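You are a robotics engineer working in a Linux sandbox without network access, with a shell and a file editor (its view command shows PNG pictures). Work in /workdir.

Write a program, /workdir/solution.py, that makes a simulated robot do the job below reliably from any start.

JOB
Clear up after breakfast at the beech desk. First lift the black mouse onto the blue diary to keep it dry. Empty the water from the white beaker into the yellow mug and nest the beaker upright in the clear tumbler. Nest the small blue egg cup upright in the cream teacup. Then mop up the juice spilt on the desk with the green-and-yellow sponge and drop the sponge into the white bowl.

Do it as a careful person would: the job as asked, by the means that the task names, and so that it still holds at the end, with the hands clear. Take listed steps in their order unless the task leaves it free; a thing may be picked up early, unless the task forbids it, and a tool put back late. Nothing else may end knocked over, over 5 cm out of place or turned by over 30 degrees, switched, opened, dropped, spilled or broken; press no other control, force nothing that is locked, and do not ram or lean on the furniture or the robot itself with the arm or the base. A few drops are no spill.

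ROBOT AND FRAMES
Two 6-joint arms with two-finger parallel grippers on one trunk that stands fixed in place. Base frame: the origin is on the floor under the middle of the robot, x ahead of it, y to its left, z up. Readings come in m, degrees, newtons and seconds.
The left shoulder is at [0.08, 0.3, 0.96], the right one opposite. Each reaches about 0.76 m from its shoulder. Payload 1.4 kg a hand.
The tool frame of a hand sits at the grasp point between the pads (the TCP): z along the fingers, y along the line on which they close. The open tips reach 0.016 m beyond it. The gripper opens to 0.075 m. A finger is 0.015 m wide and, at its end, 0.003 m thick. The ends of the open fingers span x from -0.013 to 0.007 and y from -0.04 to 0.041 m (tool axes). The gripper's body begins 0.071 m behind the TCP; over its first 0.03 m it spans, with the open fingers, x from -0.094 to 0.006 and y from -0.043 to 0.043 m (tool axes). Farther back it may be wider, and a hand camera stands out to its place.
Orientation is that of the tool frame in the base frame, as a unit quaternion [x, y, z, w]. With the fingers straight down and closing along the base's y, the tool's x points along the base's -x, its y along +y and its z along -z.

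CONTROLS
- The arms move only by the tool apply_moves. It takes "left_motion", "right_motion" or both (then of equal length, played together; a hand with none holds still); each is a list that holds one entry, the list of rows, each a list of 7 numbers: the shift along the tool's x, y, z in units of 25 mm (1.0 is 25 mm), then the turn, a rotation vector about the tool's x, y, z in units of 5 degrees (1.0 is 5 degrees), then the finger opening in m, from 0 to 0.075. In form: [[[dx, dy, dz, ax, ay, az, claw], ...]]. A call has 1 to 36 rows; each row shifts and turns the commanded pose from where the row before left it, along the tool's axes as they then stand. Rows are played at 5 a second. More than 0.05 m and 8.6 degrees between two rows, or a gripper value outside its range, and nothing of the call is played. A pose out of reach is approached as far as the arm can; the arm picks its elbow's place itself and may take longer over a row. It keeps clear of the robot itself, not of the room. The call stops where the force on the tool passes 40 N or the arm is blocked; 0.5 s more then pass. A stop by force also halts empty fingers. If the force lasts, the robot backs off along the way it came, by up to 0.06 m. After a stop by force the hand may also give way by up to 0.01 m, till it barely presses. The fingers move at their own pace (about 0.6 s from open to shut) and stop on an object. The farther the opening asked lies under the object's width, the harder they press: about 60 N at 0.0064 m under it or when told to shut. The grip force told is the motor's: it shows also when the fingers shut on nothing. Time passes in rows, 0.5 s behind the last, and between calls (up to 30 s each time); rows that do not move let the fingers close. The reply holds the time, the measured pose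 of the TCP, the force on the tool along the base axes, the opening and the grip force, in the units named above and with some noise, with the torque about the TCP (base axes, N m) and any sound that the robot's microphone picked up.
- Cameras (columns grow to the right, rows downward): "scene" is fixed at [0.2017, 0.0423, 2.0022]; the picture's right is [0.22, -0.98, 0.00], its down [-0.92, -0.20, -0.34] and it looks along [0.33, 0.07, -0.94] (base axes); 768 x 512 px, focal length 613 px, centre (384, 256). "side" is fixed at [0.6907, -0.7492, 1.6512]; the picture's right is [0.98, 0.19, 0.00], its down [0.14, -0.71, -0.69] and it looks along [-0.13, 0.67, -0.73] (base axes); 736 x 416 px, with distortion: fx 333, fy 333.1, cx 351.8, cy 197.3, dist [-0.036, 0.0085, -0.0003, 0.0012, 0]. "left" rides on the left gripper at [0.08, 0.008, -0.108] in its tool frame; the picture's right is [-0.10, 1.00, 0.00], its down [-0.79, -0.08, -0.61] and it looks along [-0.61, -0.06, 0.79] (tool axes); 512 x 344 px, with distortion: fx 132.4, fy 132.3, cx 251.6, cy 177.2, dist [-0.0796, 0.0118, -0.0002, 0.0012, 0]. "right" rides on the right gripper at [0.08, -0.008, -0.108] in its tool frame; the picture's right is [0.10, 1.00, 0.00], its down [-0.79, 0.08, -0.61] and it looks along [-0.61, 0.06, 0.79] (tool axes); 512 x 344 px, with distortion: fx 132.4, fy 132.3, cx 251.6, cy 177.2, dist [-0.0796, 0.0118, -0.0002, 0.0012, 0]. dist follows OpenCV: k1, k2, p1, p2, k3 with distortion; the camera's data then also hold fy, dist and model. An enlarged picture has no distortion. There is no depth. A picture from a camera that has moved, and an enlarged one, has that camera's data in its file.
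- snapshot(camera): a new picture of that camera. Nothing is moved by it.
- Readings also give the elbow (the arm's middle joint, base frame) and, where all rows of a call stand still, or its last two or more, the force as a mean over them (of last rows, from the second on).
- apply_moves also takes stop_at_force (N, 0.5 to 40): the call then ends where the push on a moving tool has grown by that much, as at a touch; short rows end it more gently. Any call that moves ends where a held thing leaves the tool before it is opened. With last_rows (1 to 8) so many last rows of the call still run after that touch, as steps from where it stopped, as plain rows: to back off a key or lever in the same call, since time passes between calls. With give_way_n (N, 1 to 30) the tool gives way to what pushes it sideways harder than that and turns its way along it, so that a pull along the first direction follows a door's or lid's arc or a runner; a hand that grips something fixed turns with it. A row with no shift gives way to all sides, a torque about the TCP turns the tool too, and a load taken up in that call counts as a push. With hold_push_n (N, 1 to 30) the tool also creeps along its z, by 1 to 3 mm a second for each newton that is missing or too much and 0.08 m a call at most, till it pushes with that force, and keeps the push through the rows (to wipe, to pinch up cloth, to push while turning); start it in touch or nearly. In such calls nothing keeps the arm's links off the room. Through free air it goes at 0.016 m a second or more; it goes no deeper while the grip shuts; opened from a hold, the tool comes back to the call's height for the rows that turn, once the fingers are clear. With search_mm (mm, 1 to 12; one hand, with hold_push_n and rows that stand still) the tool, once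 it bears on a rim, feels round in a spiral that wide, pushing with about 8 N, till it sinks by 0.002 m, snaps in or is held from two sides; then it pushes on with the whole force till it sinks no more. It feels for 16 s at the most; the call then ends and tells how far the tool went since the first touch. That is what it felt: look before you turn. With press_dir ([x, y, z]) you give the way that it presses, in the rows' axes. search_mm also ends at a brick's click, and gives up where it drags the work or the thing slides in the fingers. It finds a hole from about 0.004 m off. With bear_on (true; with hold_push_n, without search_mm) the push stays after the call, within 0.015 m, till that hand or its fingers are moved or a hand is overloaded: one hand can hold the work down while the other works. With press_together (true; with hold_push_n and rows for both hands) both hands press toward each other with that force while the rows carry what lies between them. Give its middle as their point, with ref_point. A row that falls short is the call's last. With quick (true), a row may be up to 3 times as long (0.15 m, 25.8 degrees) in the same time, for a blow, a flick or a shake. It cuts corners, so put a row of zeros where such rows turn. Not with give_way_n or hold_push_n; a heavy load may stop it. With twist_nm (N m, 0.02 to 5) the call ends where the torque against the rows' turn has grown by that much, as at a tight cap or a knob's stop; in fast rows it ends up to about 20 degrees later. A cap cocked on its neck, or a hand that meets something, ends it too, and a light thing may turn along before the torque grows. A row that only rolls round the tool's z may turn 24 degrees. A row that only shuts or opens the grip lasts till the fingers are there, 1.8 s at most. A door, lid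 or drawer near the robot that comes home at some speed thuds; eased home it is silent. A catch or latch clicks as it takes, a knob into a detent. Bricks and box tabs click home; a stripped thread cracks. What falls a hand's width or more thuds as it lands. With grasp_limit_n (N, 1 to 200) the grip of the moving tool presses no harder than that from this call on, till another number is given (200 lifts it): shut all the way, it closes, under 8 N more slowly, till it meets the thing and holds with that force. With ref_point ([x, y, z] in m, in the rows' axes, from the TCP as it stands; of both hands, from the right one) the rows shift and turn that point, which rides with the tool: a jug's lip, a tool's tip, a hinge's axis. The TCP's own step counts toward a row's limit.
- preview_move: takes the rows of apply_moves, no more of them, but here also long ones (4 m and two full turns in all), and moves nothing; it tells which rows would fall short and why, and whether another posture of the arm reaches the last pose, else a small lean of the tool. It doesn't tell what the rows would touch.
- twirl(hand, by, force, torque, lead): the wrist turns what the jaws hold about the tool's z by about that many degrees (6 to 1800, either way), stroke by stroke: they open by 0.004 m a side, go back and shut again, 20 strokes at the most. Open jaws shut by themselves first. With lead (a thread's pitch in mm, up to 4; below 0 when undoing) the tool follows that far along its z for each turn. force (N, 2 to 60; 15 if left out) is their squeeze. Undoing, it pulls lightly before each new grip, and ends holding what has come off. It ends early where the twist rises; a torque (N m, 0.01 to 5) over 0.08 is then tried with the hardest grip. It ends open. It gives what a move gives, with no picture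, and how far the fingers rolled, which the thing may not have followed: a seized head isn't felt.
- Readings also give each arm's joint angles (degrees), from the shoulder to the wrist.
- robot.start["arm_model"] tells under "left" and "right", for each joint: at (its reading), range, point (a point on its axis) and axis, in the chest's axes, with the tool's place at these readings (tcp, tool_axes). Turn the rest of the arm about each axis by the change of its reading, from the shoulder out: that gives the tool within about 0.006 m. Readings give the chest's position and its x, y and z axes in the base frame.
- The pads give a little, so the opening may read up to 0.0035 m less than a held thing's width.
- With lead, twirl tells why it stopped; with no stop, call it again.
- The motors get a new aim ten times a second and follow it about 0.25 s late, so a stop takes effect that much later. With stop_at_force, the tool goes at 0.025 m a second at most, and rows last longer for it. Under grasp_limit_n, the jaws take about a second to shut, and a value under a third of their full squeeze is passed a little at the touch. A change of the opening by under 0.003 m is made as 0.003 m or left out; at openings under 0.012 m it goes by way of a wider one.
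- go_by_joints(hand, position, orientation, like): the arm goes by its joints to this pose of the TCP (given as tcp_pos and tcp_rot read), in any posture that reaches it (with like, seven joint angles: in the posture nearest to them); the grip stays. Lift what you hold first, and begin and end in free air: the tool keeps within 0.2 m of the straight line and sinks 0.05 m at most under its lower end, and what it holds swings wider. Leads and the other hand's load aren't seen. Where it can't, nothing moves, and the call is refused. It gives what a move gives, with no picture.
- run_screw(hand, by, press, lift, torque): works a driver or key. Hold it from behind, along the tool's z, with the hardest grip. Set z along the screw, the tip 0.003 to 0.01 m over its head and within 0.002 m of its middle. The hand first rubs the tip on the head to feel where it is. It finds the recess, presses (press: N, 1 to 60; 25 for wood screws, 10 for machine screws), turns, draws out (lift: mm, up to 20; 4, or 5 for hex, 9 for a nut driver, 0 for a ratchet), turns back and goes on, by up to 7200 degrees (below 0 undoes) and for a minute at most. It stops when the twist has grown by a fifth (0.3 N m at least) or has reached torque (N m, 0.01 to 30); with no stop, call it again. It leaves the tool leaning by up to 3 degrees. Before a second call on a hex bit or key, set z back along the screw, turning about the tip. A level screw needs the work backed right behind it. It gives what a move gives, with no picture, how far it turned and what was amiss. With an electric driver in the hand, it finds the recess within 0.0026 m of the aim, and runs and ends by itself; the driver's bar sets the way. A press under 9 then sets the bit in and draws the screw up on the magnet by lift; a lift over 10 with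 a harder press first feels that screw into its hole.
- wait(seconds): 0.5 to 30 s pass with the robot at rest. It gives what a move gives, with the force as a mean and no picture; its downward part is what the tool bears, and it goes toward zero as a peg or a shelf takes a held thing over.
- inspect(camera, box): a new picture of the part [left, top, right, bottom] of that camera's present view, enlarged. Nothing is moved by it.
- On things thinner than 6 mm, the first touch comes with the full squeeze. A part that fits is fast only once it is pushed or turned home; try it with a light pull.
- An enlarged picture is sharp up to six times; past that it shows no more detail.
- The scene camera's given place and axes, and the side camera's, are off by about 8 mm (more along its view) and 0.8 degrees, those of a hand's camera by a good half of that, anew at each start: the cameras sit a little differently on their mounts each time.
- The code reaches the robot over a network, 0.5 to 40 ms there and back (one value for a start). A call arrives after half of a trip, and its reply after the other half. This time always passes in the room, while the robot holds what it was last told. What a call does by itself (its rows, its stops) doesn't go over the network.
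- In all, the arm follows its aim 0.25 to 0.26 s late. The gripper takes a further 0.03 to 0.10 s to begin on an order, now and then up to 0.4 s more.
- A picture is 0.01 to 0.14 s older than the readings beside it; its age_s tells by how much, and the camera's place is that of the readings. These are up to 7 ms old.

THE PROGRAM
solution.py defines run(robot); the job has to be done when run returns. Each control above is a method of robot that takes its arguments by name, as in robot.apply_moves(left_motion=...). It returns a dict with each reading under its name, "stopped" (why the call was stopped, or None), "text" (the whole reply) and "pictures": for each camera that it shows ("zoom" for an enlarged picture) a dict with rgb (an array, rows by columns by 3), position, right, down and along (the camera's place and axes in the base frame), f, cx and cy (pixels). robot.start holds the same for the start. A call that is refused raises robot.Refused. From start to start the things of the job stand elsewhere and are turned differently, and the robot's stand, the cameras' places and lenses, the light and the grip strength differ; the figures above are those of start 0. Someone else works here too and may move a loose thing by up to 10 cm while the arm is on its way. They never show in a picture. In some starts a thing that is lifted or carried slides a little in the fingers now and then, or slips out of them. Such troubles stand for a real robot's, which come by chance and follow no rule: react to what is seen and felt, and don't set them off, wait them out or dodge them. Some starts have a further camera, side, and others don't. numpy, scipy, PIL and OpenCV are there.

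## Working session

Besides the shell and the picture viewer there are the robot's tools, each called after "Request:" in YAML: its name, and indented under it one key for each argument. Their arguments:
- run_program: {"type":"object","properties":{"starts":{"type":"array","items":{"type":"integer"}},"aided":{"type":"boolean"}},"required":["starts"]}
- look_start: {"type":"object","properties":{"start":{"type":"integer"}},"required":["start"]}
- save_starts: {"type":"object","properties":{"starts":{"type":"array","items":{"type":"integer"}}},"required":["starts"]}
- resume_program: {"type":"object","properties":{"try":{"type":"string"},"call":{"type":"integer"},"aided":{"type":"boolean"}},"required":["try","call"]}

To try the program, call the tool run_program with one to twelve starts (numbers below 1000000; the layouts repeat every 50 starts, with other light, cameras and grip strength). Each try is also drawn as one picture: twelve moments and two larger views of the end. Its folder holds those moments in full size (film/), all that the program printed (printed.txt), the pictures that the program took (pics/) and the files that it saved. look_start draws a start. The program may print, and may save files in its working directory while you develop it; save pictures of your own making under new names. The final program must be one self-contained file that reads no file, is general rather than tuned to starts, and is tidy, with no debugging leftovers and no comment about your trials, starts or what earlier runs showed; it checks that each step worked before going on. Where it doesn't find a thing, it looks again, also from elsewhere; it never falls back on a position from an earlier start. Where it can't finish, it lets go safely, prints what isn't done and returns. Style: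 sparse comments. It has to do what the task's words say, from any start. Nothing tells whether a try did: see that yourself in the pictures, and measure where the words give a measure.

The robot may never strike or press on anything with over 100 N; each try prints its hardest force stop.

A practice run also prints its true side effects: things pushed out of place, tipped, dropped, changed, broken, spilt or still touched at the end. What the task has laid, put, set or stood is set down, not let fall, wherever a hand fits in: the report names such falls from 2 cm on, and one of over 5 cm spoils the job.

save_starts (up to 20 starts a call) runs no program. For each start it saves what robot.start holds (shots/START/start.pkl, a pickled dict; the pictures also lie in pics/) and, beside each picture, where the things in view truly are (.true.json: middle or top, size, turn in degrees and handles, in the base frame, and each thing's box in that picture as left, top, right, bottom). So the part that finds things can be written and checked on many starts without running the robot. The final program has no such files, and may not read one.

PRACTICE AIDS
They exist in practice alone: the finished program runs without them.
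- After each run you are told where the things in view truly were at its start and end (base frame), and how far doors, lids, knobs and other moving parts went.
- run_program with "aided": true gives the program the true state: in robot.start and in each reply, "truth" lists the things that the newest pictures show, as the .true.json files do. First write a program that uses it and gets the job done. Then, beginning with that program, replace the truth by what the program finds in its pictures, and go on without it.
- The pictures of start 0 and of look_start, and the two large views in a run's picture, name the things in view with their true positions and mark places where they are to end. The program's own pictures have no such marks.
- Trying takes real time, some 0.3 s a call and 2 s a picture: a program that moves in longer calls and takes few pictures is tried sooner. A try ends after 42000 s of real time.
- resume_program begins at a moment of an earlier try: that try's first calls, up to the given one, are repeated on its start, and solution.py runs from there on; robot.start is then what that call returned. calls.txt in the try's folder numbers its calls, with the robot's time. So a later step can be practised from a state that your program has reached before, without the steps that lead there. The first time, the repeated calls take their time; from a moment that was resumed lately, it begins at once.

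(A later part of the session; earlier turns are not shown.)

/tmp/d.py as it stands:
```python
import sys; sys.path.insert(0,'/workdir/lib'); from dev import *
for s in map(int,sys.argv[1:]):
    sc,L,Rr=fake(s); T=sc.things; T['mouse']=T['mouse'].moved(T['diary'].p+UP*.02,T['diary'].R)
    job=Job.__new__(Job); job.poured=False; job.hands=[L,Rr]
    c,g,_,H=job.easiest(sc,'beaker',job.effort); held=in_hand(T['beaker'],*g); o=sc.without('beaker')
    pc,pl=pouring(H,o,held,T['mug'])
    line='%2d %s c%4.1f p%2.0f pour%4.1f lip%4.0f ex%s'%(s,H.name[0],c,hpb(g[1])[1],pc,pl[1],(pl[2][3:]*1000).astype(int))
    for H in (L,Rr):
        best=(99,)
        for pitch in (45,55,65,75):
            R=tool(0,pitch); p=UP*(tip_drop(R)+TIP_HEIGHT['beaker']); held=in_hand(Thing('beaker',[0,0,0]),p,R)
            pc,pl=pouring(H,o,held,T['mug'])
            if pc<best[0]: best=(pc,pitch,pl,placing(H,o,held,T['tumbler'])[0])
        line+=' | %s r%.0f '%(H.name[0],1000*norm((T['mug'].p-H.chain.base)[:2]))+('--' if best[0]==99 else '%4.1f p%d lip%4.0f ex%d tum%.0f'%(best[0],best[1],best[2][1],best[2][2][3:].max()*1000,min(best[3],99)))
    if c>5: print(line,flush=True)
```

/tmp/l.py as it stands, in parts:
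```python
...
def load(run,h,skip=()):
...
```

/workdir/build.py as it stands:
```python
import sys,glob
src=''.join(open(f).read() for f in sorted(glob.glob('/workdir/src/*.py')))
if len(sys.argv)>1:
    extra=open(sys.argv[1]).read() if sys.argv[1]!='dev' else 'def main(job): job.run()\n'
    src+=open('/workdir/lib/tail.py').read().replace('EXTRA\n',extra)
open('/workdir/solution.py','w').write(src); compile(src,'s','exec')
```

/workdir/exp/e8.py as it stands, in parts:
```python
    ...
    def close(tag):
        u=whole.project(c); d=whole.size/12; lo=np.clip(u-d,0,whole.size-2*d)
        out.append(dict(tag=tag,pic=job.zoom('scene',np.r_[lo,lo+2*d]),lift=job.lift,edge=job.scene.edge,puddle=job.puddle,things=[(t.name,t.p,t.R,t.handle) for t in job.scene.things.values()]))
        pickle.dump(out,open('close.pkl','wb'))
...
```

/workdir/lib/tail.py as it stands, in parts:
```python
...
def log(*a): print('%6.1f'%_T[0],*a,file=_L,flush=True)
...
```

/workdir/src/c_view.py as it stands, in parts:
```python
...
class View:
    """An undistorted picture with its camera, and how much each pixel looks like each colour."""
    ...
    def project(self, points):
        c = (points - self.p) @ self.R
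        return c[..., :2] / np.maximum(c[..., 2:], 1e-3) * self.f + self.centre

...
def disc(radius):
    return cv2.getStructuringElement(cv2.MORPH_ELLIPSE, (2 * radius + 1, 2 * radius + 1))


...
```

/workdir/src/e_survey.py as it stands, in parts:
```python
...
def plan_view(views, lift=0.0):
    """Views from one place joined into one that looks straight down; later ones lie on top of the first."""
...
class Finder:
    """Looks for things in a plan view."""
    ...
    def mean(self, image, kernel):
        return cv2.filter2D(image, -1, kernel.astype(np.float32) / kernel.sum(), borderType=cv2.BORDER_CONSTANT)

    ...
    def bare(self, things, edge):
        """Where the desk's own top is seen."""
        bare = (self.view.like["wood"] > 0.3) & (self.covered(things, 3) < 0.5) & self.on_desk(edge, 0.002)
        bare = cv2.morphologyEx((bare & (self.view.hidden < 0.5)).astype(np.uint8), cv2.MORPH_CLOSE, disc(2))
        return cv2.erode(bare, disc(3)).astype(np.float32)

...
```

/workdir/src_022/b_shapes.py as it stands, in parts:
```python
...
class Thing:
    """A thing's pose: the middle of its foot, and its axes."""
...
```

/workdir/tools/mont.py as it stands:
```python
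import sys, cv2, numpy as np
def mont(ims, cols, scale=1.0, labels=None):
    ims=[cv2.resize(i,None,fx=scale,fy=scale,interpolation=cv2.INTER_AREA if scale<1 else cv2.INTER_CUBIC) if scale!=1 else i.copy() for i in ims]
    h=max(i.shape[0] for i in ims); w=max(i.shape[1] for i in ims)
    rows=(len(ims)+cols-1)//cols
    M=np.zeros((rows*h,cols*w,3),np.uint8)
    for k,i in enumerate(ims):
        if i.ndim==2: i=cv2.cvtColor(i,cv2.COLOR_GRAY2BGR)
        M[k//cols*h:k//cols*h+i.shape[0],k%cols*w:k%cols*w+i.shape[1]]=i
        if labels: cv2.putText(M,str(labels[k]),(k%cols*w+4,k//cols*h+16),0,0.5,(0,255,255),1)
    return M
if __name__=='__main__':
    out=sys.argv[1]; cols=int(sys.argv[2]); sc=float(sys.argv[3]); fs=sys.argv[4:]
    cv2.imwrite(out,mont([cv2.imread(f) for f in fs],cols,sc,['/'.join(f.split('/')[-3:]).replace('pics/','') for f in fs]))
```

Request:
run_program:
  starts: [24,31,33,36,26,66,63,3]
  aided: true

```text
start 24: the program ran to its end; ended at 167 s after 123 calls; force stops 0; side effects: sponge is still touched; picture: runs/023_start24/film.png
truly, at the start (base frame, m): computer mouse middle [0.638, -0.274, 0.81], turned -81.0 degrees; diary middle [0.525, -0.387, 0.8], turned 2.0 degrees; tape water cup middle [0.543, 0.203, 0.835], turned 48.0 degrees; mug middle [0.646, -0.06, 0.837], turned -92.0 degrees; tumbler middle [0.648, 0.254, 0.836], turned -91.0 degrees; egg cup middle [0.635, -0.182, 0.821], turned 6.0 degrees; teacup middle [0.514, -0.033, 0.821], turned -141.0 degrees; sponge middle [0.677, 0.389, 0.806]; cereal bowl middle [0.6, 0.618, 0.824], turned 155.0 degrees; audio lead middle [0.726, -0.301, 0.792]; keyboard key y middle [0.768, 0.216, 0.817], slid to -0.0 (shut 0.0, open 0.002); keyboard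 space key middle [0.743, 0.132, 0.818], slid to -0.0 (shut 0.0, open 0.002); keyboard key x middle [0.768, 0.196, 0.817], slid to -0.0 (shut 0.0, open 0.002); keyboard minus key middle [0.751, -0.133, 0.82], slid to -0.0 (shut 0.0, open 0.002); keyboard key c middle [0.768, 0.177, 0.818], slid to -0.0 (shut 0.0, open 0.002); keyboard key v middle [0.768, 0.157, 0.818], slid to -0.0 (shut 0.0, open 0.002)
truly, at the end (base frame, m): computer mouse middle [0.638, -0.274, 0.81], turned -81.0 degrees; diary middle [0.525, -0.387, 0.8], turned 2.0 degrees; tape water cup middle [0.543, 0.203, 0.835], turned 48.0 degrees; mug middle [0.646, -0.06, 0.837], turned -92.0 degrees; tumbler middle [0.648, 0.254, 0.836], turned -91.0 degrees; egg cup middle [0.635, -0.182, 0.821], turned 6.0 degrees; teacup middle [0.514, -0.033, 0.821], turned -141.0 degrees; sponge middle [0.334, 0.338, 0.965]; cereal bowl middle [0.6, 0.618, 0.824], turned 155.0 degrees; audio lead middle [0.726, -0.301, 0.792]
truly, parts that move: keyboard key y slides from 0 (shut) to 2 (open) mm: -0 at the start, -0 to -0 on the way, -0 at the end; keyboard space key slides from 0 (shut) to 2 (open) mm: -0 at the start, -0 to -0 on the way, -0 at the end; keyboard key x slides from 0 (shut) to 2 (open) mm: -0 at the start, -0 to -0 on the way, -0 at the end; keyboard minus key slides from 0 (shut) to 2 (open) mm: -0 at the start, -0 to -0 on the way, -0 at the end; keyboard key c slides from 0 (shut) to 2 (open) mm: -0 at the start, -0 to -0 on the way, -0 at the end; keyboard key v slides from 0 (shut) to 2 (open) mm: -0 at the start, -0 to -0 on the way, -0 at the end; keyboard plus key slides from 0 (shut) to 2 (open) mm: -0 at the start, -0 to -0 on the way, -0 at the end; keyboard right key slides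 from 0 (shut) to 2 (open) mm: -0 at the start, -0 to -0 on the way, -0 at the end
sim 164 real 2250

start 31: the program ran to its end; ended at 192 s after 117 calls; force stops 0; side effects: sponge is still touched; picture: runs/023_start31/film.png
truly, at the start (base frame, m): computer mouse middle [0.684, -0.289, 0.81], turned 76.0 degrees; diary middle [0.575, -0.437, 0.8], turned 2.0 degrees; tape water cup middle [0.683, 0.144, 0.835], turned -6.0 degrees; mug middle [0.676, -0.009, 0.837], turned -106.0 degrees; tumbler middle [0.567, 0.127, 0.836], turned -62.0 degrees; egg cup middle [0.53, -0.278, 0.821], turned -89.0 degrees; teacup middle [0.656, -0.161, 0.821], turned -137.0 degrees; sponge middle [0.698, 0.268, 0.806]; cereal bowl middle [0.587, 0.565, 0.824], turned 173.0 degrees; audio lead middle [0.776, -0.351, 0.792]; keyboard minus key middle [0.801, -0.183, 0.82], slid to -0.0 (shut 0.0, open 0.002); keyboard plus key middle [0.801, -0.143, 0.82], slid to -0.0 (shut 0.0, open 0.002); keyboard key y middle [0.818, 0.166, 0.817], slid to -0.0 (shut 0.0, open 0.002); keyboard right key middle [0.829, -0.183, 0.82], slid to -0.0 (shut 0.0, open 0.002)
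truly, at the end (base frame, m): computer mouse middle [0.684, -0.289, 0.81], turned 76.0 degrees; diary middle [0.575, -0.437, 0.8], turned 2.0 degrees; tape water cup middle [0.683, 0.144, 0.835], turned -6.0 degrees; mug middle [0.676, -0.009, 0.837], turned -106.0 degrees; tumbler middle [0.567, 0.127, 0.836], turned -62.0 degrees; egg cup middle [0.53, -0.278, 0.821], turned -89.0 degrees; teacup middle [0.656, -0.161, 0.821], turned -137.0 degrees; sponge middle [0.336, 0.322, 0.961]; cereal bowl middle [0.587, 0.565, 0.824], turned 173.0 degrees
truly, parts that move: keyboard minus key slides from 0 (shut) to 2 (open) mm: -0 at the start, -0 to -0 on the way, -0 at the end; keyboard plus key slides from 0 (shut) to 2 (open) mm: -0 at the start, -0 to -0 on the way, -0 at the end; keyboard key y slides from 0 (shut) to 2 (open) mm: -0 at the start, -0 to -0 on the way, -0 at the end; keyboard right key slides from 0 (shut) to 2 (open) mm: -0 at the start, -0 to -0 on the way, -0 at the end; keyboard key x slides from 0 (shut) to 2 (open) mm: -0 at the start, -0 to -0 on the way, -0 at the end; keyboard key c slides from 0 (shut) to 2 (open) mm: -0 at the start, -0 to -0 on the way, -0 at the end; keyboard space key slides from 0 (shut) to 2 (open) mm: -0 at the start, -0 to -0 on the way, -0 at the end; keyboard key a slides from 0 (shut) to 2 (open) mm: -0 at the start, -0 to -0 on the way, -0 at the end
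sim 189 real 2412

start 33: the program ran to its end; ended at 166 s after 123 calls; force stops 0; side effects: sponge is still touched; picture: runs/023_start33/film.png
truly, at the start (base frame, m): computer mouse middle [0.64, -0.31, 0.81], turned -90.0 degrees; diary middle [0.525, -0.437, 0.8], turned 2.0 degrees; tape water cup middle [0.621, 0.114, 0.835], turned 98.0 degrees; mug middle [0.51, -0.022, 0.837], turned -17.0 degrees; tumbler middle [0.519, 0.118, 0.836], turned -22.0 degrees; egg cup middle [0.483, -0.273, 0.821], turned -102.0 degrees; teacup middle [0.632, -0.192, 0.821], turned -77.0 degrees; sponge middle [0.686, 0.287, 0.806]; cereal bowl middle [0.601, 0.582, 0.824], turned 89.0 degrees; audio lead middle [0.726, -0.351, 0.792]; keyboard minus key middle [0.751, -0.183, 0.82], slid to -0.0 (shut 0.0, open 0.002); keyboard plus key middle [0.751, -0.143, 0.82], slid to -0.0 (shut 0.0, open 0.002); keyboard key y middle [0.768, 0.166, 0.817], slid to -0.0 (shut 0.0, open 0.002); keyboard right key middle [0.779, -0.183, 0.82], slid to -0.0 (shut 0.0, open 0.002); keyboard key x middle [0.768, 0.146, 0.817], slid to -0.0 (shut 0.0, open 0.002); keyboard space key middle [0.743, 0.082, 0.818], slid to -0.0 (shut 0.0, open 0.002)
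truly, at the end (base frame, m): computer mouse middle [0.64, -0.31, 0.81], turned -90.0 degrees; diary middle [0.525, -0.437, 0.8], turned 2.0 degrees; tape water cup middle [0.621, 0.114, 0.835], turned 98.0 degrees; mug middle [0.51, -0.022, 0.837], turned -17.0 degrees; tumbler middle [0.519, 0.118, 0.836], turned -22.0 degrees; egg cup middle [0.483, -0.273, 0.821], turned -102.0 degrees; teacup middle [0.632, -0.192, 0.821], turned -77.0 degrees; sponge middle [0.337, 0.333, 0.957]; cereal bowl middle [0.601, 0.582, 0.824], turned 89.0 degrees
truly, parts that move: keyboard minus key slides from 0 (shut) to 2 (open) mm: -0 at the start, -0 to -0 on the way, -0 at the end; keyboard plus key slides from 0 (shut) to 2 (open) mm: -0 at the start, -0 to -0 on the way, -0 at the end; keyboard key y slides from 0 (shut) to 2 (open) mm: -0 at the start, -0 to -0 on the way, -0 at the end; keyboard right key slides from 0 (shut) to 2 (open) mm: -0 at the start, -0 to -0 on the way, -0 at the end; keyboard key x slides from 0 (shut) to 2 (open) mm: -0 at the start, -0 to -0 on the way, -0 at the end; keyboard space key slides from 0 (shut) to 2 (open) mm: -0 at the start, -0 to -0 on the way, -0 at the end; keyboard left key slides from 0 (shut) to 2 (open) mm: -0 at the start, -0 to -0 on the way, -0 at the end; keyboard down key slides from 0 (shut) to 2 (open) mm: -0 at the start, -0 to -0 on the way, -0 at the end
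sim 163 real 2160

start 36: the program ran to its end; ended at 165 s after 105 calls; force stops 0; side effects: sponge is still touched; picture: runs/023_start36/film.png
truly, at the start (base frame, m): computer mouse middle [0.602, -0.376, 0.81], turned -91.0 degrees; diary middle [0.525, -0.487, 0.8], turned 2.0 degrees; tape water cup middle [0.669, 0.074, 0.835], turned -1.0 degrees; mug middle [0.517, -0.053, 0.837], turned 69.0 degrees; tumbler middle [0.544, 0.092, 0.836], turned -144.0 degrees; egg cup middle [0.496, -0.331, 0.821], turned -81.0 degrees; teacup middle [0.567, -0.213, 0.821], turned -142.0 degrees; sponge middle [0.689, 0.254, 0.806]; cereal bowl middle [0.595, 0.445, 0.824], turned -1.0 degrees; memory stick dock middle [0.76, 0.48, 0.802], turned -90.0 degrees; keyboard key y middle [0.768, 0.116, 0.817], slid to -0.0 (shut 0.0, open 0.002); amplifier middle [0.634, 0.59, 0.696], turned -90.0 degrees; keyboard key x middle [0.768, 0.096, 0.817], slid to -0.0 (shut 0.0, open 0.002); keyboard key a middle [0.791, 0.123, 0.817], slid to -0.0 (shut 0.0, open 0.002); keyboard key c middle [0.768, 0.077, 0.818], slid to -0.0 (shut 0.0, open 0.002); keyboard space key middle [0.743, 0.032, 0.818], slid to -0.0 (shut 0.0, open 0.002)
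truly, at the end (base frame, m): computer mouse middle [0.602, -0.376, 0.81], turned -91.0 degrees; diary middle [0.525, -0.487, 0.8], turned 2.0 degrees; tape water cup middle [0.669, 0.074, 0.835], turned -1.0 degrees; mug middle [0.517, -0.053, 0.837], turned 69.0 degrees; tumbler middle [0.544, 0.092, 0.836], turned -144.0 degrees; egg cup middle [0.496, -0.331, 0.821], turned -81.0 degrees; teacup middle [0.567, -0.213, 0.821], turned -142.0 degrees; sponge middle [0.329, 0.313, 0.959]; cereal bowl middle [0.595, 0.445, 0.824], turned -1.0 degrees
truly, parts that move: keyboard key y slides from 0 (shut) to 2 (open) mm: -0 at the start, -0 to -0 on the way, -0 at the end; keyboard key x slides from 0 (shut) to 2 (open) mm: -0 at the start, -0 to -0 on the way, -0 at the end; keyboard key a slides from 0 (shut) to 2 (open) mm: -0 at the start, -0 to -0 on the way, -0 at the end; keyboard key c slides from 0 (shut) to 2 (open) mm: -0 at the start, -0 to -0 on the way, -0 at the end; keyboard space key slides from 0 (shut) to 2 (open) mm: -0 at the start, -0 to -0 on the way, -0 at the end; keyboard key s slides from 0 (shut) to 2 (open) mm: -0 at the start, -0 to -0 on the way, -0 at the end; keyboard key v slides from 0 (shut) to 2 (open) mm: -0 at the start, -0 to -0 on the way, -0 at the end; keyboard minus key slides from 0 (shut) to 2 (open) mm: -0 at the start, -0 to -0 on the way, -0 at the end
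sim 163 real 2177

start 26: the program ran to its end; ended at 194 s after 135 calls; force stops 0; side effects: sponge is still touched; picture: runs/023_start26/film.png
truly, at the start (base frame, m): computer mouse middle [0.651, -0.284, 0.81], turned -165.0 degrees; diary middle [0.525, -0.437, 0.8], turned 2.0 degrees; tape water cup middle [0.656, 0.179, 0.835], turned 33.0 degrees; mug middle [0.59, -0.013, 0.837], turned 147.0 degrees; tumbler middle [0.546, 0.127, 0.836], turned 74.0 degrees; egg cup middle [0.552, -0.315, 0.821], turned 110.0 degrees; teacup middle [0.503, -0.16, 0.821], turned 102.0 degrees; sponge middle [0.701, 0.409, 0.806]; cereal bowl middle [0.581, 0.584, 0.824], turned 174.0 degrees; audio lead middle [0.726, -0.351, 0.792]; keyboard minus key middle [0.751, -0.183, 0.82], slid to -0.0 (shut 0.0, open 0.002); keyboard plus key middle [0.751, -0.143, 0.82], slid to -0.0 (shut 0.0, open 0.002); keyboard key y middle [0.768, 0.166, 0.817], slid to -0.0 (shut 0.0, open 0.002); keyboard right key middle [0.779, -0.183, 0.82], slid to -0.0 (shut 0.0, open 0.002); keyboard key x middle [0.768, 0.146, 0.817], slid to -0.0 (shut 0.0, open 0.002); keyboard space key middle [0.743, 0.082, 0.818], slid to -0.0 (shut 0.0, open 0.002)
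truly, at the end (base frame, m): computer mouse middle [0.651, -0.284, 0.81], turned -165.0 degrees; diary middle [0.525, -0.437, 0.8], turned 2.0 degrees; tape water cup middle [0.656, 0.179, 0.835], turned 33.0 degrees; mug middle [0.59, -0.013, 0.837], turned 147.0 degrees; tumbler middle [0.546, 0.127, 0.836], turned 74.0 degrees; egg cup middle [0.552, -0.315, 0.821], turned 110.0 degrees; teacup middle [0.503, -0.16, 0.821], turned 102.0 degrees; sponge middle [0.321, 0.307, 0.961]; cereal bowl middle [0.581, 0.584, 0.824], turned 174.0 degrees
truly, parts that move: keyboard minus key slides from 0 (shut) to 2 (open) mm: -0 at the start, -0 to -0 on the way, -0 at the end; keyboard plus key slides from 0 (shut) to 2 (open) mm: -0 at the start, -0 to -0 on the way, -0 at the end; keyboard key y slides from 0 (shut) to 2 (open) mm: -0 at the start, -0 to -0 on the way, -0 at the end; keyboard right key slides from 0 (shut) to 2 (open) mm: -0 at the start, -0 to -0 on the way, -0 at the end; keyboard key x slides from 0 (shut) to 2 (open) mm: -0 at the start, -0 to -0 on the way, -0 at the end; keyboard space key slides from 0 (shut) to 2 (open) mm: -0 at the start, -0 to -0 on the way, -0 at the end; keyboard left key slides from 0 (shut) to 2 (open) mm: -0 at the start, -0 to -0 on the way, -0 at the end; keyboard down key slides from 0 (shut) to 2 (open) mm: -0 at the start, -0 to -0 on the way, -0 at the end
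sim 191 real 2884

start 66: the program ran to its end; ended at 169 s after 118 calls; force stops 0; side effects: sponge is still touched; picture: runs/023_start66/film.png
truly, at the start (base frame, m): computer mouse middle [0.625, -0.346, 0.81], turned 70.0 degrees; diary middle [0.525, -0.487, 0.8], turned 2.0 degrees; tape water cup middle [0.575, 0.162, 0.835], turned -79.0 degrees; mug middle [0.547, -0.052, 0.837], turned -10.0 degrees; tumbler middle [0.544, 0.065, 0.836], turned 8.0 degrees; egg cup middle [0.501, -0.284, 0.821], turned -117.0 degrees; teacup middle [0.614, -0.21, 0.821], turned -179.0 degrees; sponge middle [0.703, 0.247, 0.806]; cereal bowl middle [0.634, 0.484, 0.824], turned -93.0 degrees; audio lead middle [0.726, -0.401, 0.792]; keyboard minus key middle [0.751, -0.233, 0.82], slid to -0.0 (shut 0.0, open 0.002); keyboard plus key middle [0.751, -0.193, 0.82], slid to -0.0 (shut 0.0, open 0.002); keyboard right key middle [0.779, -0.233, 0.82], slid to -0.0 (shut 0.0, open 0.002); keyboard left key middle [0.779, -0.193, 0.82], slid to -0.0 (shut 0.0, open 0.002); memory stick dock middle [0.76, 0.48, 0.802], turned -90.0 degrees; keyboard down key middle [0.807, -0.233, 0.82], slid to -0.0 (shut 0.0, open 0.002)
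truly, at the end (base frame, m): computer mouse middle [0.625, -0.346, 0.81], turned 70.0 degrees; diary middle [0.525, -0.487, 0.8], turned 2.0 degrees; tape water cup middle [0.575, 0.162, 0.835], turned -79.0 degrees; mug middle [0.547, -0.052, 0.837], turned -10.0 degrees; tumbler middle [0.544, 0.065, 0.836], turned 8.0 degrees; egg cup middle [0.501, -0.284, 0.821], turned -117.0 degrees; teacup middle [0.614, -0.21, 0.821], turned -179.0 degrees; sponge middle [0.329, 0.315, 0.96]; cereal bowl middle [0.634, 0.484, 0.824], turned -93.0 degrees
truly, parts that move: keyboard minus key slides from 0 (shut) to 2 (open) mm: -0 at the start, -0 to -0 on the way, -0 at the end; keyboard plus key slides from 0 (shut) to 2 (open) mm: -0 at the start, -0 to -0 on the way, -0 at the end; keyboard right key slides from 0 (shut) to 2 (open) mm: -0 at the start, -0 to -0 on the way, -0 at the end; keyboard left key slides from 0 (shut) to 2 (open) mm: -0 at the start, -0 to -0 on the way, -0 at the end; keyboard down key slides from 0 (shut) to 2 (open) mm: -0 at the start, -0 to -0 on the way, -0 at the end; keyboard up key slides from 0 (shut) to 2 (open) mm: -0 at the start, -0 to -0 on the way, -0 at the end; keyboard key y slides from 0 (shut) to 2 (open) mm: -0 at the start, -0 to -0 on the way, -0 at the end; keyboard key x slides from 0 (shut) to 2 (open) mm: -0 at the start, -0 to -0 on the way, -0 at the end
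sim 166 real 2169

start 63: the program ran to its end; ended at 194 s after 135 calls; force stops 0; side effects: sponge is still touched; picture: runs/023_start63/film.png
truly, at the start (base frame, m): computer mouse middle [0.633, -0.243, 0.81], turned -100.0 degrees; diary middle [0.525, -0.387, 0.8], turned 2.0 degrees; tape water cup middle [0.531, 0.123, 0.835], turned 146.0 degrees; mug middle [0.629, 0.01, 0.837], turned 172.0 degrees; tumbler middle [0.562, 0.239, 0.836], turned -69.0 degrees; egg cup middle [0.482, -0.233, 0.821], turned 15.0 degrees; teacup middle [0.633, -0.121, 0.821], turned 101.0 degrees; sponge middle [0.633, 0.392, 0.806]; cereal bowl middle [0.558, 0.562, 0.824], turned 47.0 degrees; audio lead middle [0.726, -0.301, 0.792]; keyboard key y middle [0.768, 0.216, 0.817], slid to -0.0 (shut 0.0, open 0.002); keyboard space key middle [0.743, 0.132, 0.818], slid to -0.0 (shut 0.0, open 0.002); keyboard key x middle [0.768, 0.196, 0.817], slid to -0.0 (shut 0.0, open 0.002); keyboard minus key middle [0.751, -0.133, 0.82], slid to -0.0 (shut 0.0, open 0.002); keyboard key c middle [0.768, 0.177, 0.818], slid to -0.0 (shut 0.0, open 0.002); keyboard key v middle [0.768, 0.157, 0.818], slid to -0.0 (shut 0.0, open 0.002)
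truly, at the end (base frame, m): computer mouse middle [0.633, -0.243, 0.81], turned -100.0 degrees; diary middle [0.525, -0.387, 0.8], turned 2.0 degrees; tape water cup middle [0.531, 0.123, 0.835], turned 146.0 degrees; mug middle [0.629, 0.01, 0.837], turned 172.0 degrees; tumbler middle [0.562, 0.239, 0.836], turned -69.0 degrees; egg cup middle [0.482, -0.233, 0.821], turned 15.0 degrees; teacup middle [0.633, -0.121, 0.821], turned 101.0 degrees; sponge middle [0.335, 0.352, 0.962]; cereal bowl middle [0.558, 0.562, 0.824], turned 47.0 degrees; audio lead middle [0.726, -0.301, 0.792]
truly, parts that move: keyboard key y slides from 0 (shut) to 2 (open) mm: -0 at the start, -0 to -0 on the way, -0 at the end; keyboard space key slides from 0 (shut) to 2 (open) mm: -0 at the start, -0 to -0 on the way, -0 at the end; keyboard key x slides from 0 (shut) to 2 (open) mm: -0 at the start, -0 to -0 on the way, -0 at the end; keyboard minus key slides from 0 (shut) to 2 (open) mm: -0 at the start, -0 to -0 on the way, -0 at the end; keyboard key c slides from 0 (shut) to 2 (open) mm: -0 at the start, -0 to -0 on the way, -0 at the end; keyboard key v slides from 0 (shut) to 2 (open) mm: -0 at the start, -0 to -0 on the way, -0 at the end; keyboard plus key slides from 0 (shut) to 2 (open) mm: -0 at the start, -0 to -0 on the way, -0 at the end; keyboard right key slides from 0 (shut) to 2 (open) mm: -0 at the start, -0 to -0 on the way, -0 at the end
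sim 191 real 2810

start 3: the program ran to its end; ended at 190 s after 134 calls; force stops 0; side effects: sponge is still touched; picture: runs/023_start3/film.png
truly, at the start (base frame, m): computer mouse middle [0.624, -0.343, 0.81], turned -115.0 degrees; diary middle [0.525, -0.487, 0.8], turned 2.0 degrees; tape water cup middle [0.592, 0.051, 0.835], turned 147.0 degrees; mug middle [0.574, -0.064, 0.837], turned -176.0 degrees; tumbler middle [0.57, 0.16, 0.836], turned -90.0 degrees; egg cup middle [0.512, -0.35, 0.821], turned -5.0 degrees; teacup middle [0.594, -0.19, 0.821], turned 42.0 degrees; sponge middle [0.682, 0.253, 0.806]; cereal bowl middle [0.544, 0.432, 0.824], turned 95.0 degrees; audio lead middle [0.726, -0.401, 0.792]; keyboard minus key middle [0.751, -0.233, 0.82], slid to -0.0 (shut 0.0, open 0.002); keyboard plus key middle [0.751, -0.193, 0.82], slid to -0.0 (shut 0.0, open 0.002); keyboard right key middle [0.779, -0.233, 0.82], slid to -0.0 (shut 0.0, open 0.002); keyboard left key middle [0.779, -0.193, 0.82], slid to -0.0 (shut 0.0, open 0.002); memory stick dock middle [0.76, 0.48, 0.802], turned -90.0 degrees; keyboard key y middle [0.768, 0.116, 0.817], slid to -0.0 (shut 0.0, open 0.002)
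truly, at the end (base frame, m): computer mouse middle [0.624, -0.343, 0.81], turned -115.0 degrees; diary middle [0.525, -0.487, 0.8], turned 2.0 degrees; tape water cup middle [0.592, 0.051, 0.835], turned 147.0 degrees; mug middle [0.574, -0.064, 0.837], turned -176.0 degrees; tumbler middle [0.57, 0.16, 0.836], turned -90.0 degrees; egg cup middle [0.512, -0.35, 0.821], turned -5.0 degrees; teacup middle [0.594, -0.19, 0.821], turned 42.0 degrees; sponge middle [0.335, 0.321, 0.961]; cereal bowl middle [0.544, 0.432, 0.824], turned 95.0 degrees
truly, parts that move: keyboard minus key slides from 0 (shut) to 2 (open) mm: -0 at the start, -0 to -0 on the way, -0 at the end; keyboard plus key slides from 0 (shut) to 2 (open) mm: -0 at the start, -0 to -0 on the way, -0 at the end; keyboard right key slides from 0 (shut) to 2 (open) mm: -0 at the start, -0 to -0 on the way, -0 at the end; keyboard left key slides from 0 (shut) to 2 (open) mm: -0 at the start, -0 to -0 on the way, -0 at the end; keyboard key y slides from 0 (shut) to 2 (open) mm: -0 at the start, -0 to -0 on the way, -0 at the end; keyboard down key slides from 0 (shut) to 2 (open) mm: -0 at the start, -0 to -0 on the way, -0 at the end; keyboard up key slides from 0 (shut) to 2 (open) mm: -0 at the start, -0 to -0 on the way, -0 at the end; keyboard key x slides from 0 (shut) to 2 (open) mm: -0 at the start, -0 to -0 on the way, -0 at the end
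sim 187 real 2632
```

```bash
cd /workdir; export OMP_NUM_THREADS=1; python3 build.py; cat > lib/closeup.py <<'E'
from dev import *
def closeups(run,blur=1.2):
    out=pickle.load(open('/workdir/runs/%s/close.pkl'%run,'rb'))
    for s in out:
        pic=dict(s['pic']); pic['rgb']=cv2.GaussianBlur(pic['rgb'].astype(np.float32),(0,0),blur)
        s['view']=plan_view([View(pic)],s['lift']); th=[]
        for n,p,R,h in s['things']: t=Thing(n,p,R); t.handle=h; th.append(t)
        s['things']=th; s['u']=np.round(s['view'].project(s['puddle'].mean(0))).astype(int)
    return out
def crop(s,a,h=75): u=s['u']; return a[u[1]-h:u[1]+h,u[0]-h:u[0]+h]
def enh(im):
    m=np.median(im.reshape(-1,3),0); return np.clip(128+np.log((im+4)/(m+4))*420,0,255).astype(np.uint8)[...,::-1].copy()
RUNS=['023_start%d'%k for k in (24,31,33,36,26,66,63,3)]
E
python3 - <<'E'
import sys; sys.path.insert(0,'/workdir/lib')
from closeup import *
rows=[np.hstack([enh(crop(s,s['view'].raw)) for s in closeups(r)]) for r in RUNS]
cv2.imwrite('view/a.png',cv2.resize(np.hstack([np.vstack(rows[:4]),np.vstack(rows[4:])]),None,fx=1.3,fy=1.3,interpolation=cv2.INTER_CUBIC))
E
```

```text
(no output)
```

View /workdir/view/a.png

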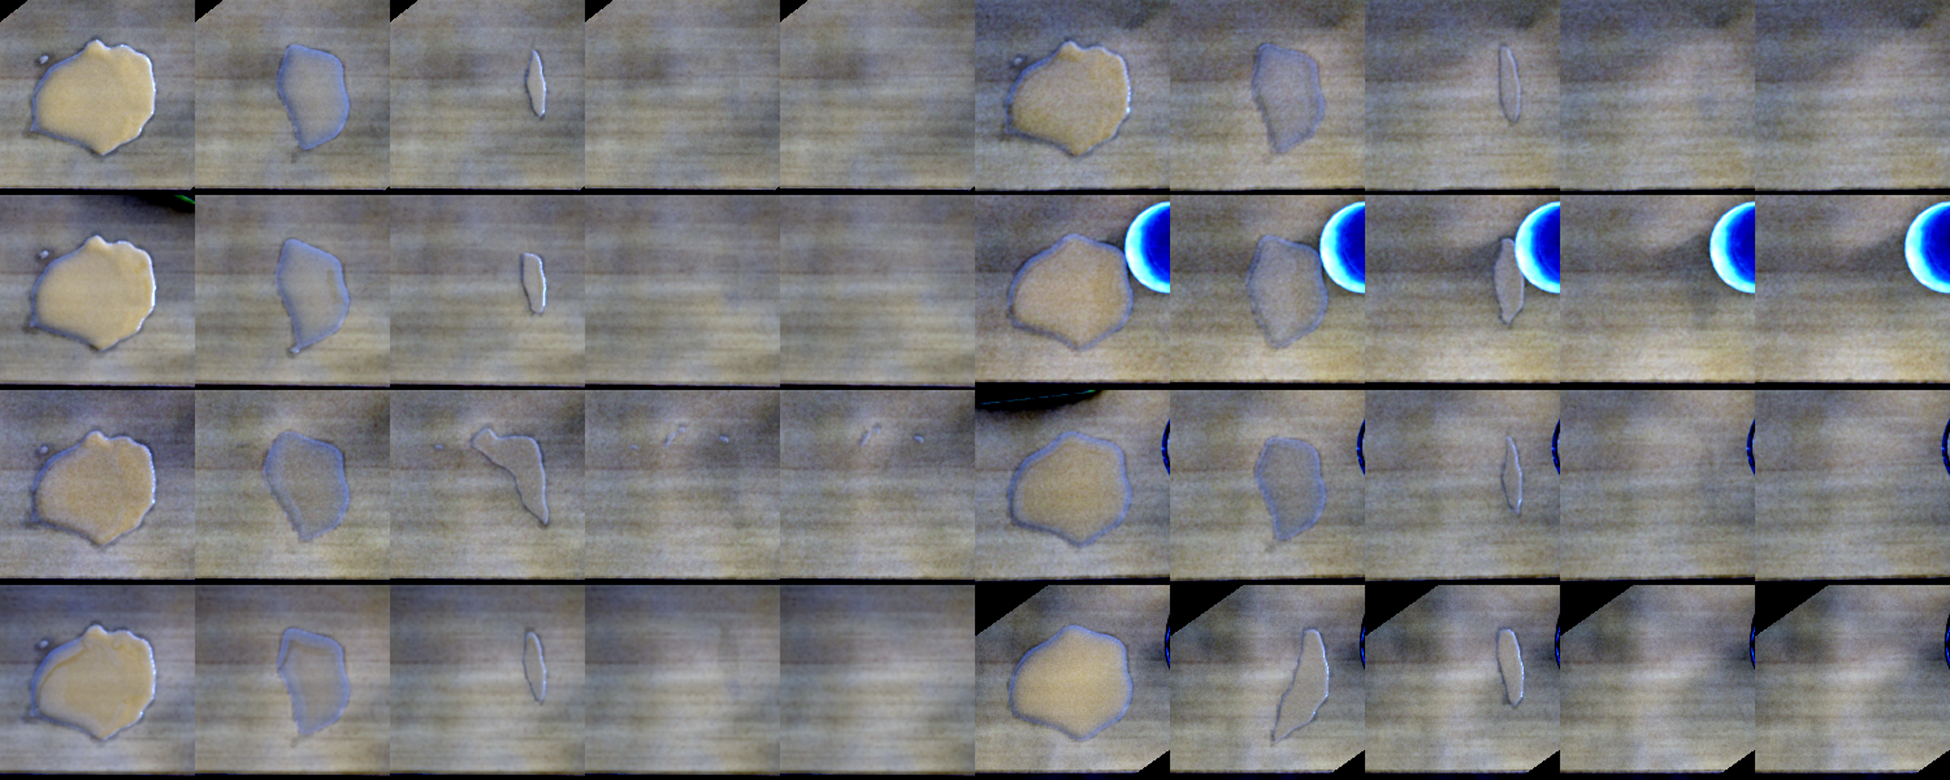

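```bash
cd /workdir; export OMP_NUM_THREADS=1; cat > /tmp/t5.py <<'E'
import sys; sys.path.insert(0,'/workdir/lib')
from closeup import *
def z(s):
    f=Finder(s['view']); v=f.view; bare=f.bare(s['things'],s['edge'])>0
    L=cv2.GaussianBlur(np.log(v.raw[...,1]+4),(3,0),0.5,sigmaY=1.1); T=cv2.GaussianBlur(v.tint,(0,0),0.7)
    k=np.ones((1,7),np.uint8)
    a=(cv2.morphologyEx(L,cv2.MORPH_CLOSE,k)-cv2.morphologyEx(L,cv2.MORPH_OPEN,k)); b=cv2.morphologyEx(T,cv2.MORPH_BLACKHAT,disc(5))
    return [(m*bare,np.percentile(m[bare],80)) for m in (a,b)]
rows=[]
for r in RUNS:
    S=closeups(r); Z=[z(s) for s in S]
    print(r,' | '.join(' '.join('%.3f:%.1f'%(g,crop(s,m,62).max()/g) for m,g in zz) for s,zz in zip(S,Z)))
    rows.append(np.hstack([np.dstack([np.clip(crop(s,m)/g*50,0,255) for m,g in (zz[1],zz[0],zz[0])]) for s,zz in zip(S,Z)]).astype(np.uint8))
cv2.imwrite('view/a.png',cv2.resize(np.hstack([np.vstack(rows[:4]),np.vstack(rows[4:])]),None,fx=1.3,fy=1.3,interpolation=cv2.INTER_CUBIC))
E
python3 /tmp/t5.py
```

```text
023_start24 0.010:18.7 0.009:28.3 | 0.010:7.6 0.009:14.5 | 0.010:16.8 0.009:20.4 | 0.009:3.4 0.009:3.5 | 0.010:3.0 0.008:3.1
023_start31 0.008:31.8 0.008:35.2 | 0.008:8.8 0.007:20.9 | 0.008:29.6 0.007:34.5 | 0.008:3.2 0.007:3.8 | 0.008:3.0 0.007:3.9
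023_start33 0.013:11.0 0.012:17.7 | 0.013:6.1 0.012:10.6 | 0.013:7.4 0.012:9.7 | 0.013:5.1 0.011:9.6 | 0.013:5.3 0.012:10.3
023_start36 0.006:21.9 0.006:27.2 | 0.007:9.0 0.006:21.0 | 0.007:14.4 0.006:19.3 | 0.006:3.9 0.006:3.5 | 0.006:4.0 0.006:3.8
023_start26 0.014:13.2 0.016:16.3 | 0.014:4.0 0.016:6.7 | 0.014:6.8 0.016:5.7 | 0.014:3.3 0.016:2.8 | 0.014:2.8 0.016:2.8
023_start66 0.014:6.3 0.016:11.0 | 0.014:4.9 0.015:9.7 | 0.014:7.5 0.015:6.6 | 0.014:3.0 0.015:3.4 | 0.014:3.1 0.015:3.0
023_start63 0.013:6.2 0.014:12.0 | 0.013:4.9 0.014:7.7 | 0.013:10.0 0.013:14.1 | 0.013:3.6 0.013:2.7 | 0.013:3.0 0.013:2.9
023_start3 0.012:5.7 0.010:17.3 | 0.012:12.3 0.010:19.2 | 0.012:12.3 0.009:20.0 | 0.011:3.1 0.009:3.0 | 0.011:3.4 0.009:2.9
```

View /workdir/view/a.png

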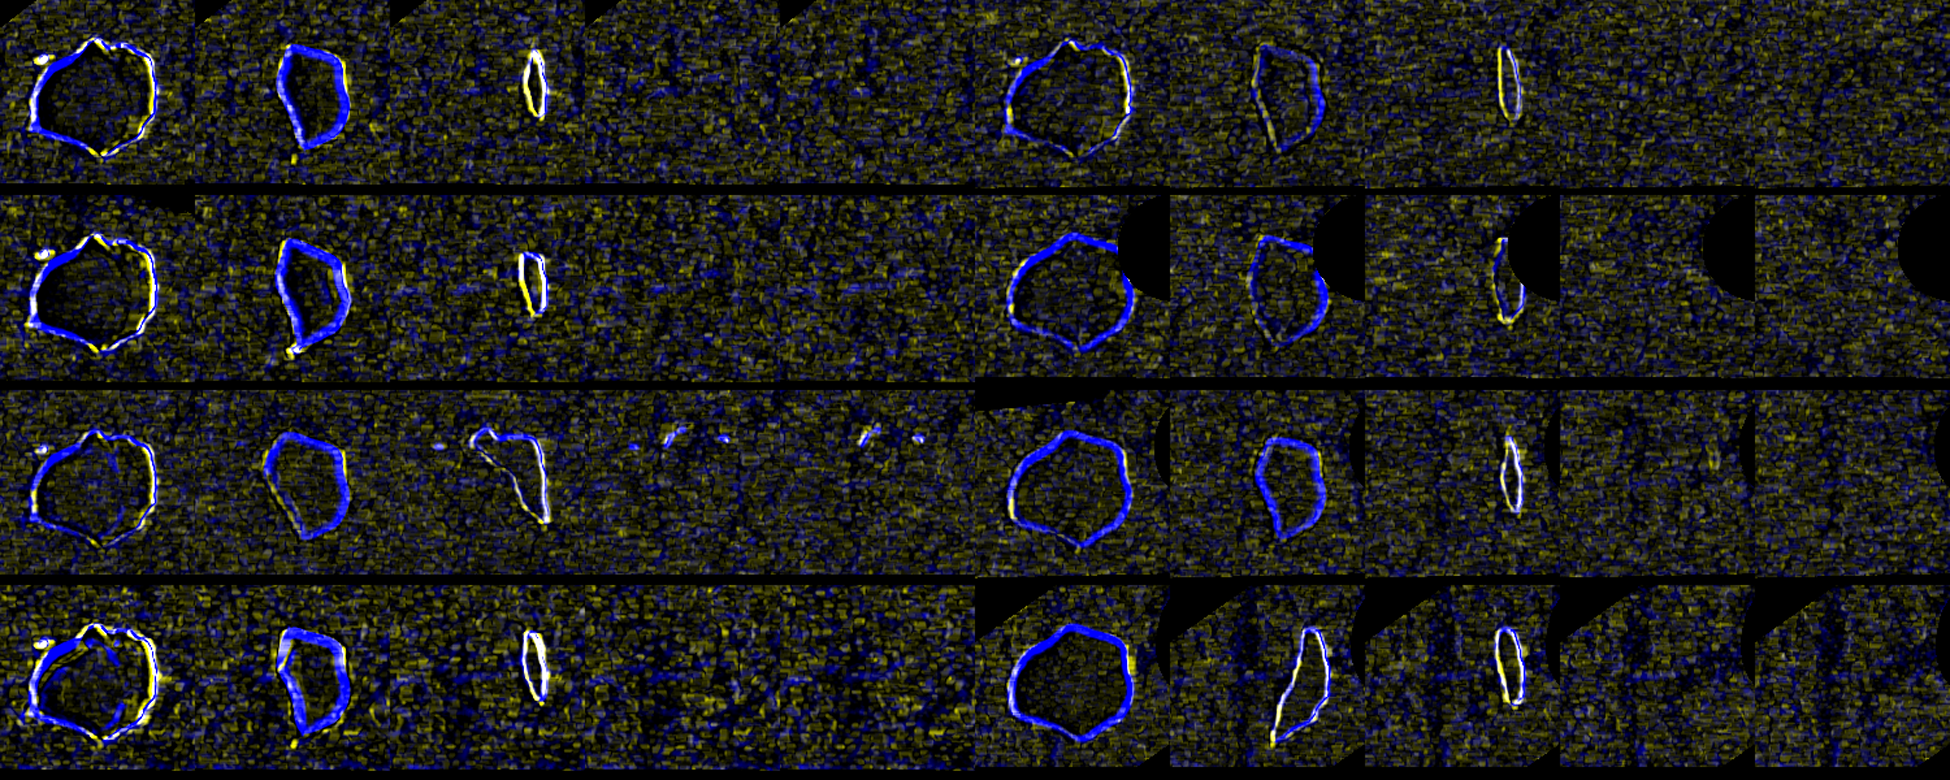

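```bash
cd /workdir; export OMP_NUM_THREADS=1; sed -i '/^rows=/,$d' /tmp/t5.py; cat >> /tmp/t5.py <<'E'
for r in RUNS:
    S=closeups(r); o=[]
    for s in S:
        m=cv2.GaussianBlur(sum(m/max(g,0.009) for m,g in z(s)),(0,0),1.0); y,x=np.indices(m.shape); m*=np.hypot(x-s['u'][0],y-s['u'][1])<72
        o.append('%4.1f %4d %4d'%(m.max(),(m>4).sum(),(m>4.6).sum()))
    print(r,' | '.join(o))
E
python3 /tmp/t5.py
```

```text
023_start24 30.9 1537 1382 | 13.2 1387 1270 | 24.5  577  527 |  4.1    1    0 |  4.0    1    0
023_start31 40.2 1477 1313 | 17.5 1434 1318 | 35.6  545  496 |  3.3    0    0 |  3.3    0    0
023_start33 18.1 1081  902 | 10.5  925  753 | 11.7  772  665 | 10.5  183  157 | 11.5  166  141
023_start36 22.5 1465 1263 | 14.9 1325 1167 | 17.6  530  480 |  3.2    0    0 |  3.1    0    0
023_start26 19.8  917  710 |  7.0  203  118 |  7.6  323  248 |  4.0    1    0 |  3.6    0    0
023_start66  9.5 1081  918 |  8.8  486  371 |  7.6  171  127 |  3.7    0    0 |  3.4    0    0
023_start63 10.6 1257 1079 |  8.7  908  716 | 17.0  459  395 |  3.7    0    0 |  3.2    0    0
023_start3 14.9 1577 1440 | 19.9  904  788 | 20.5  615  558 |  3.8    0    0 |  4.0    1    0
```

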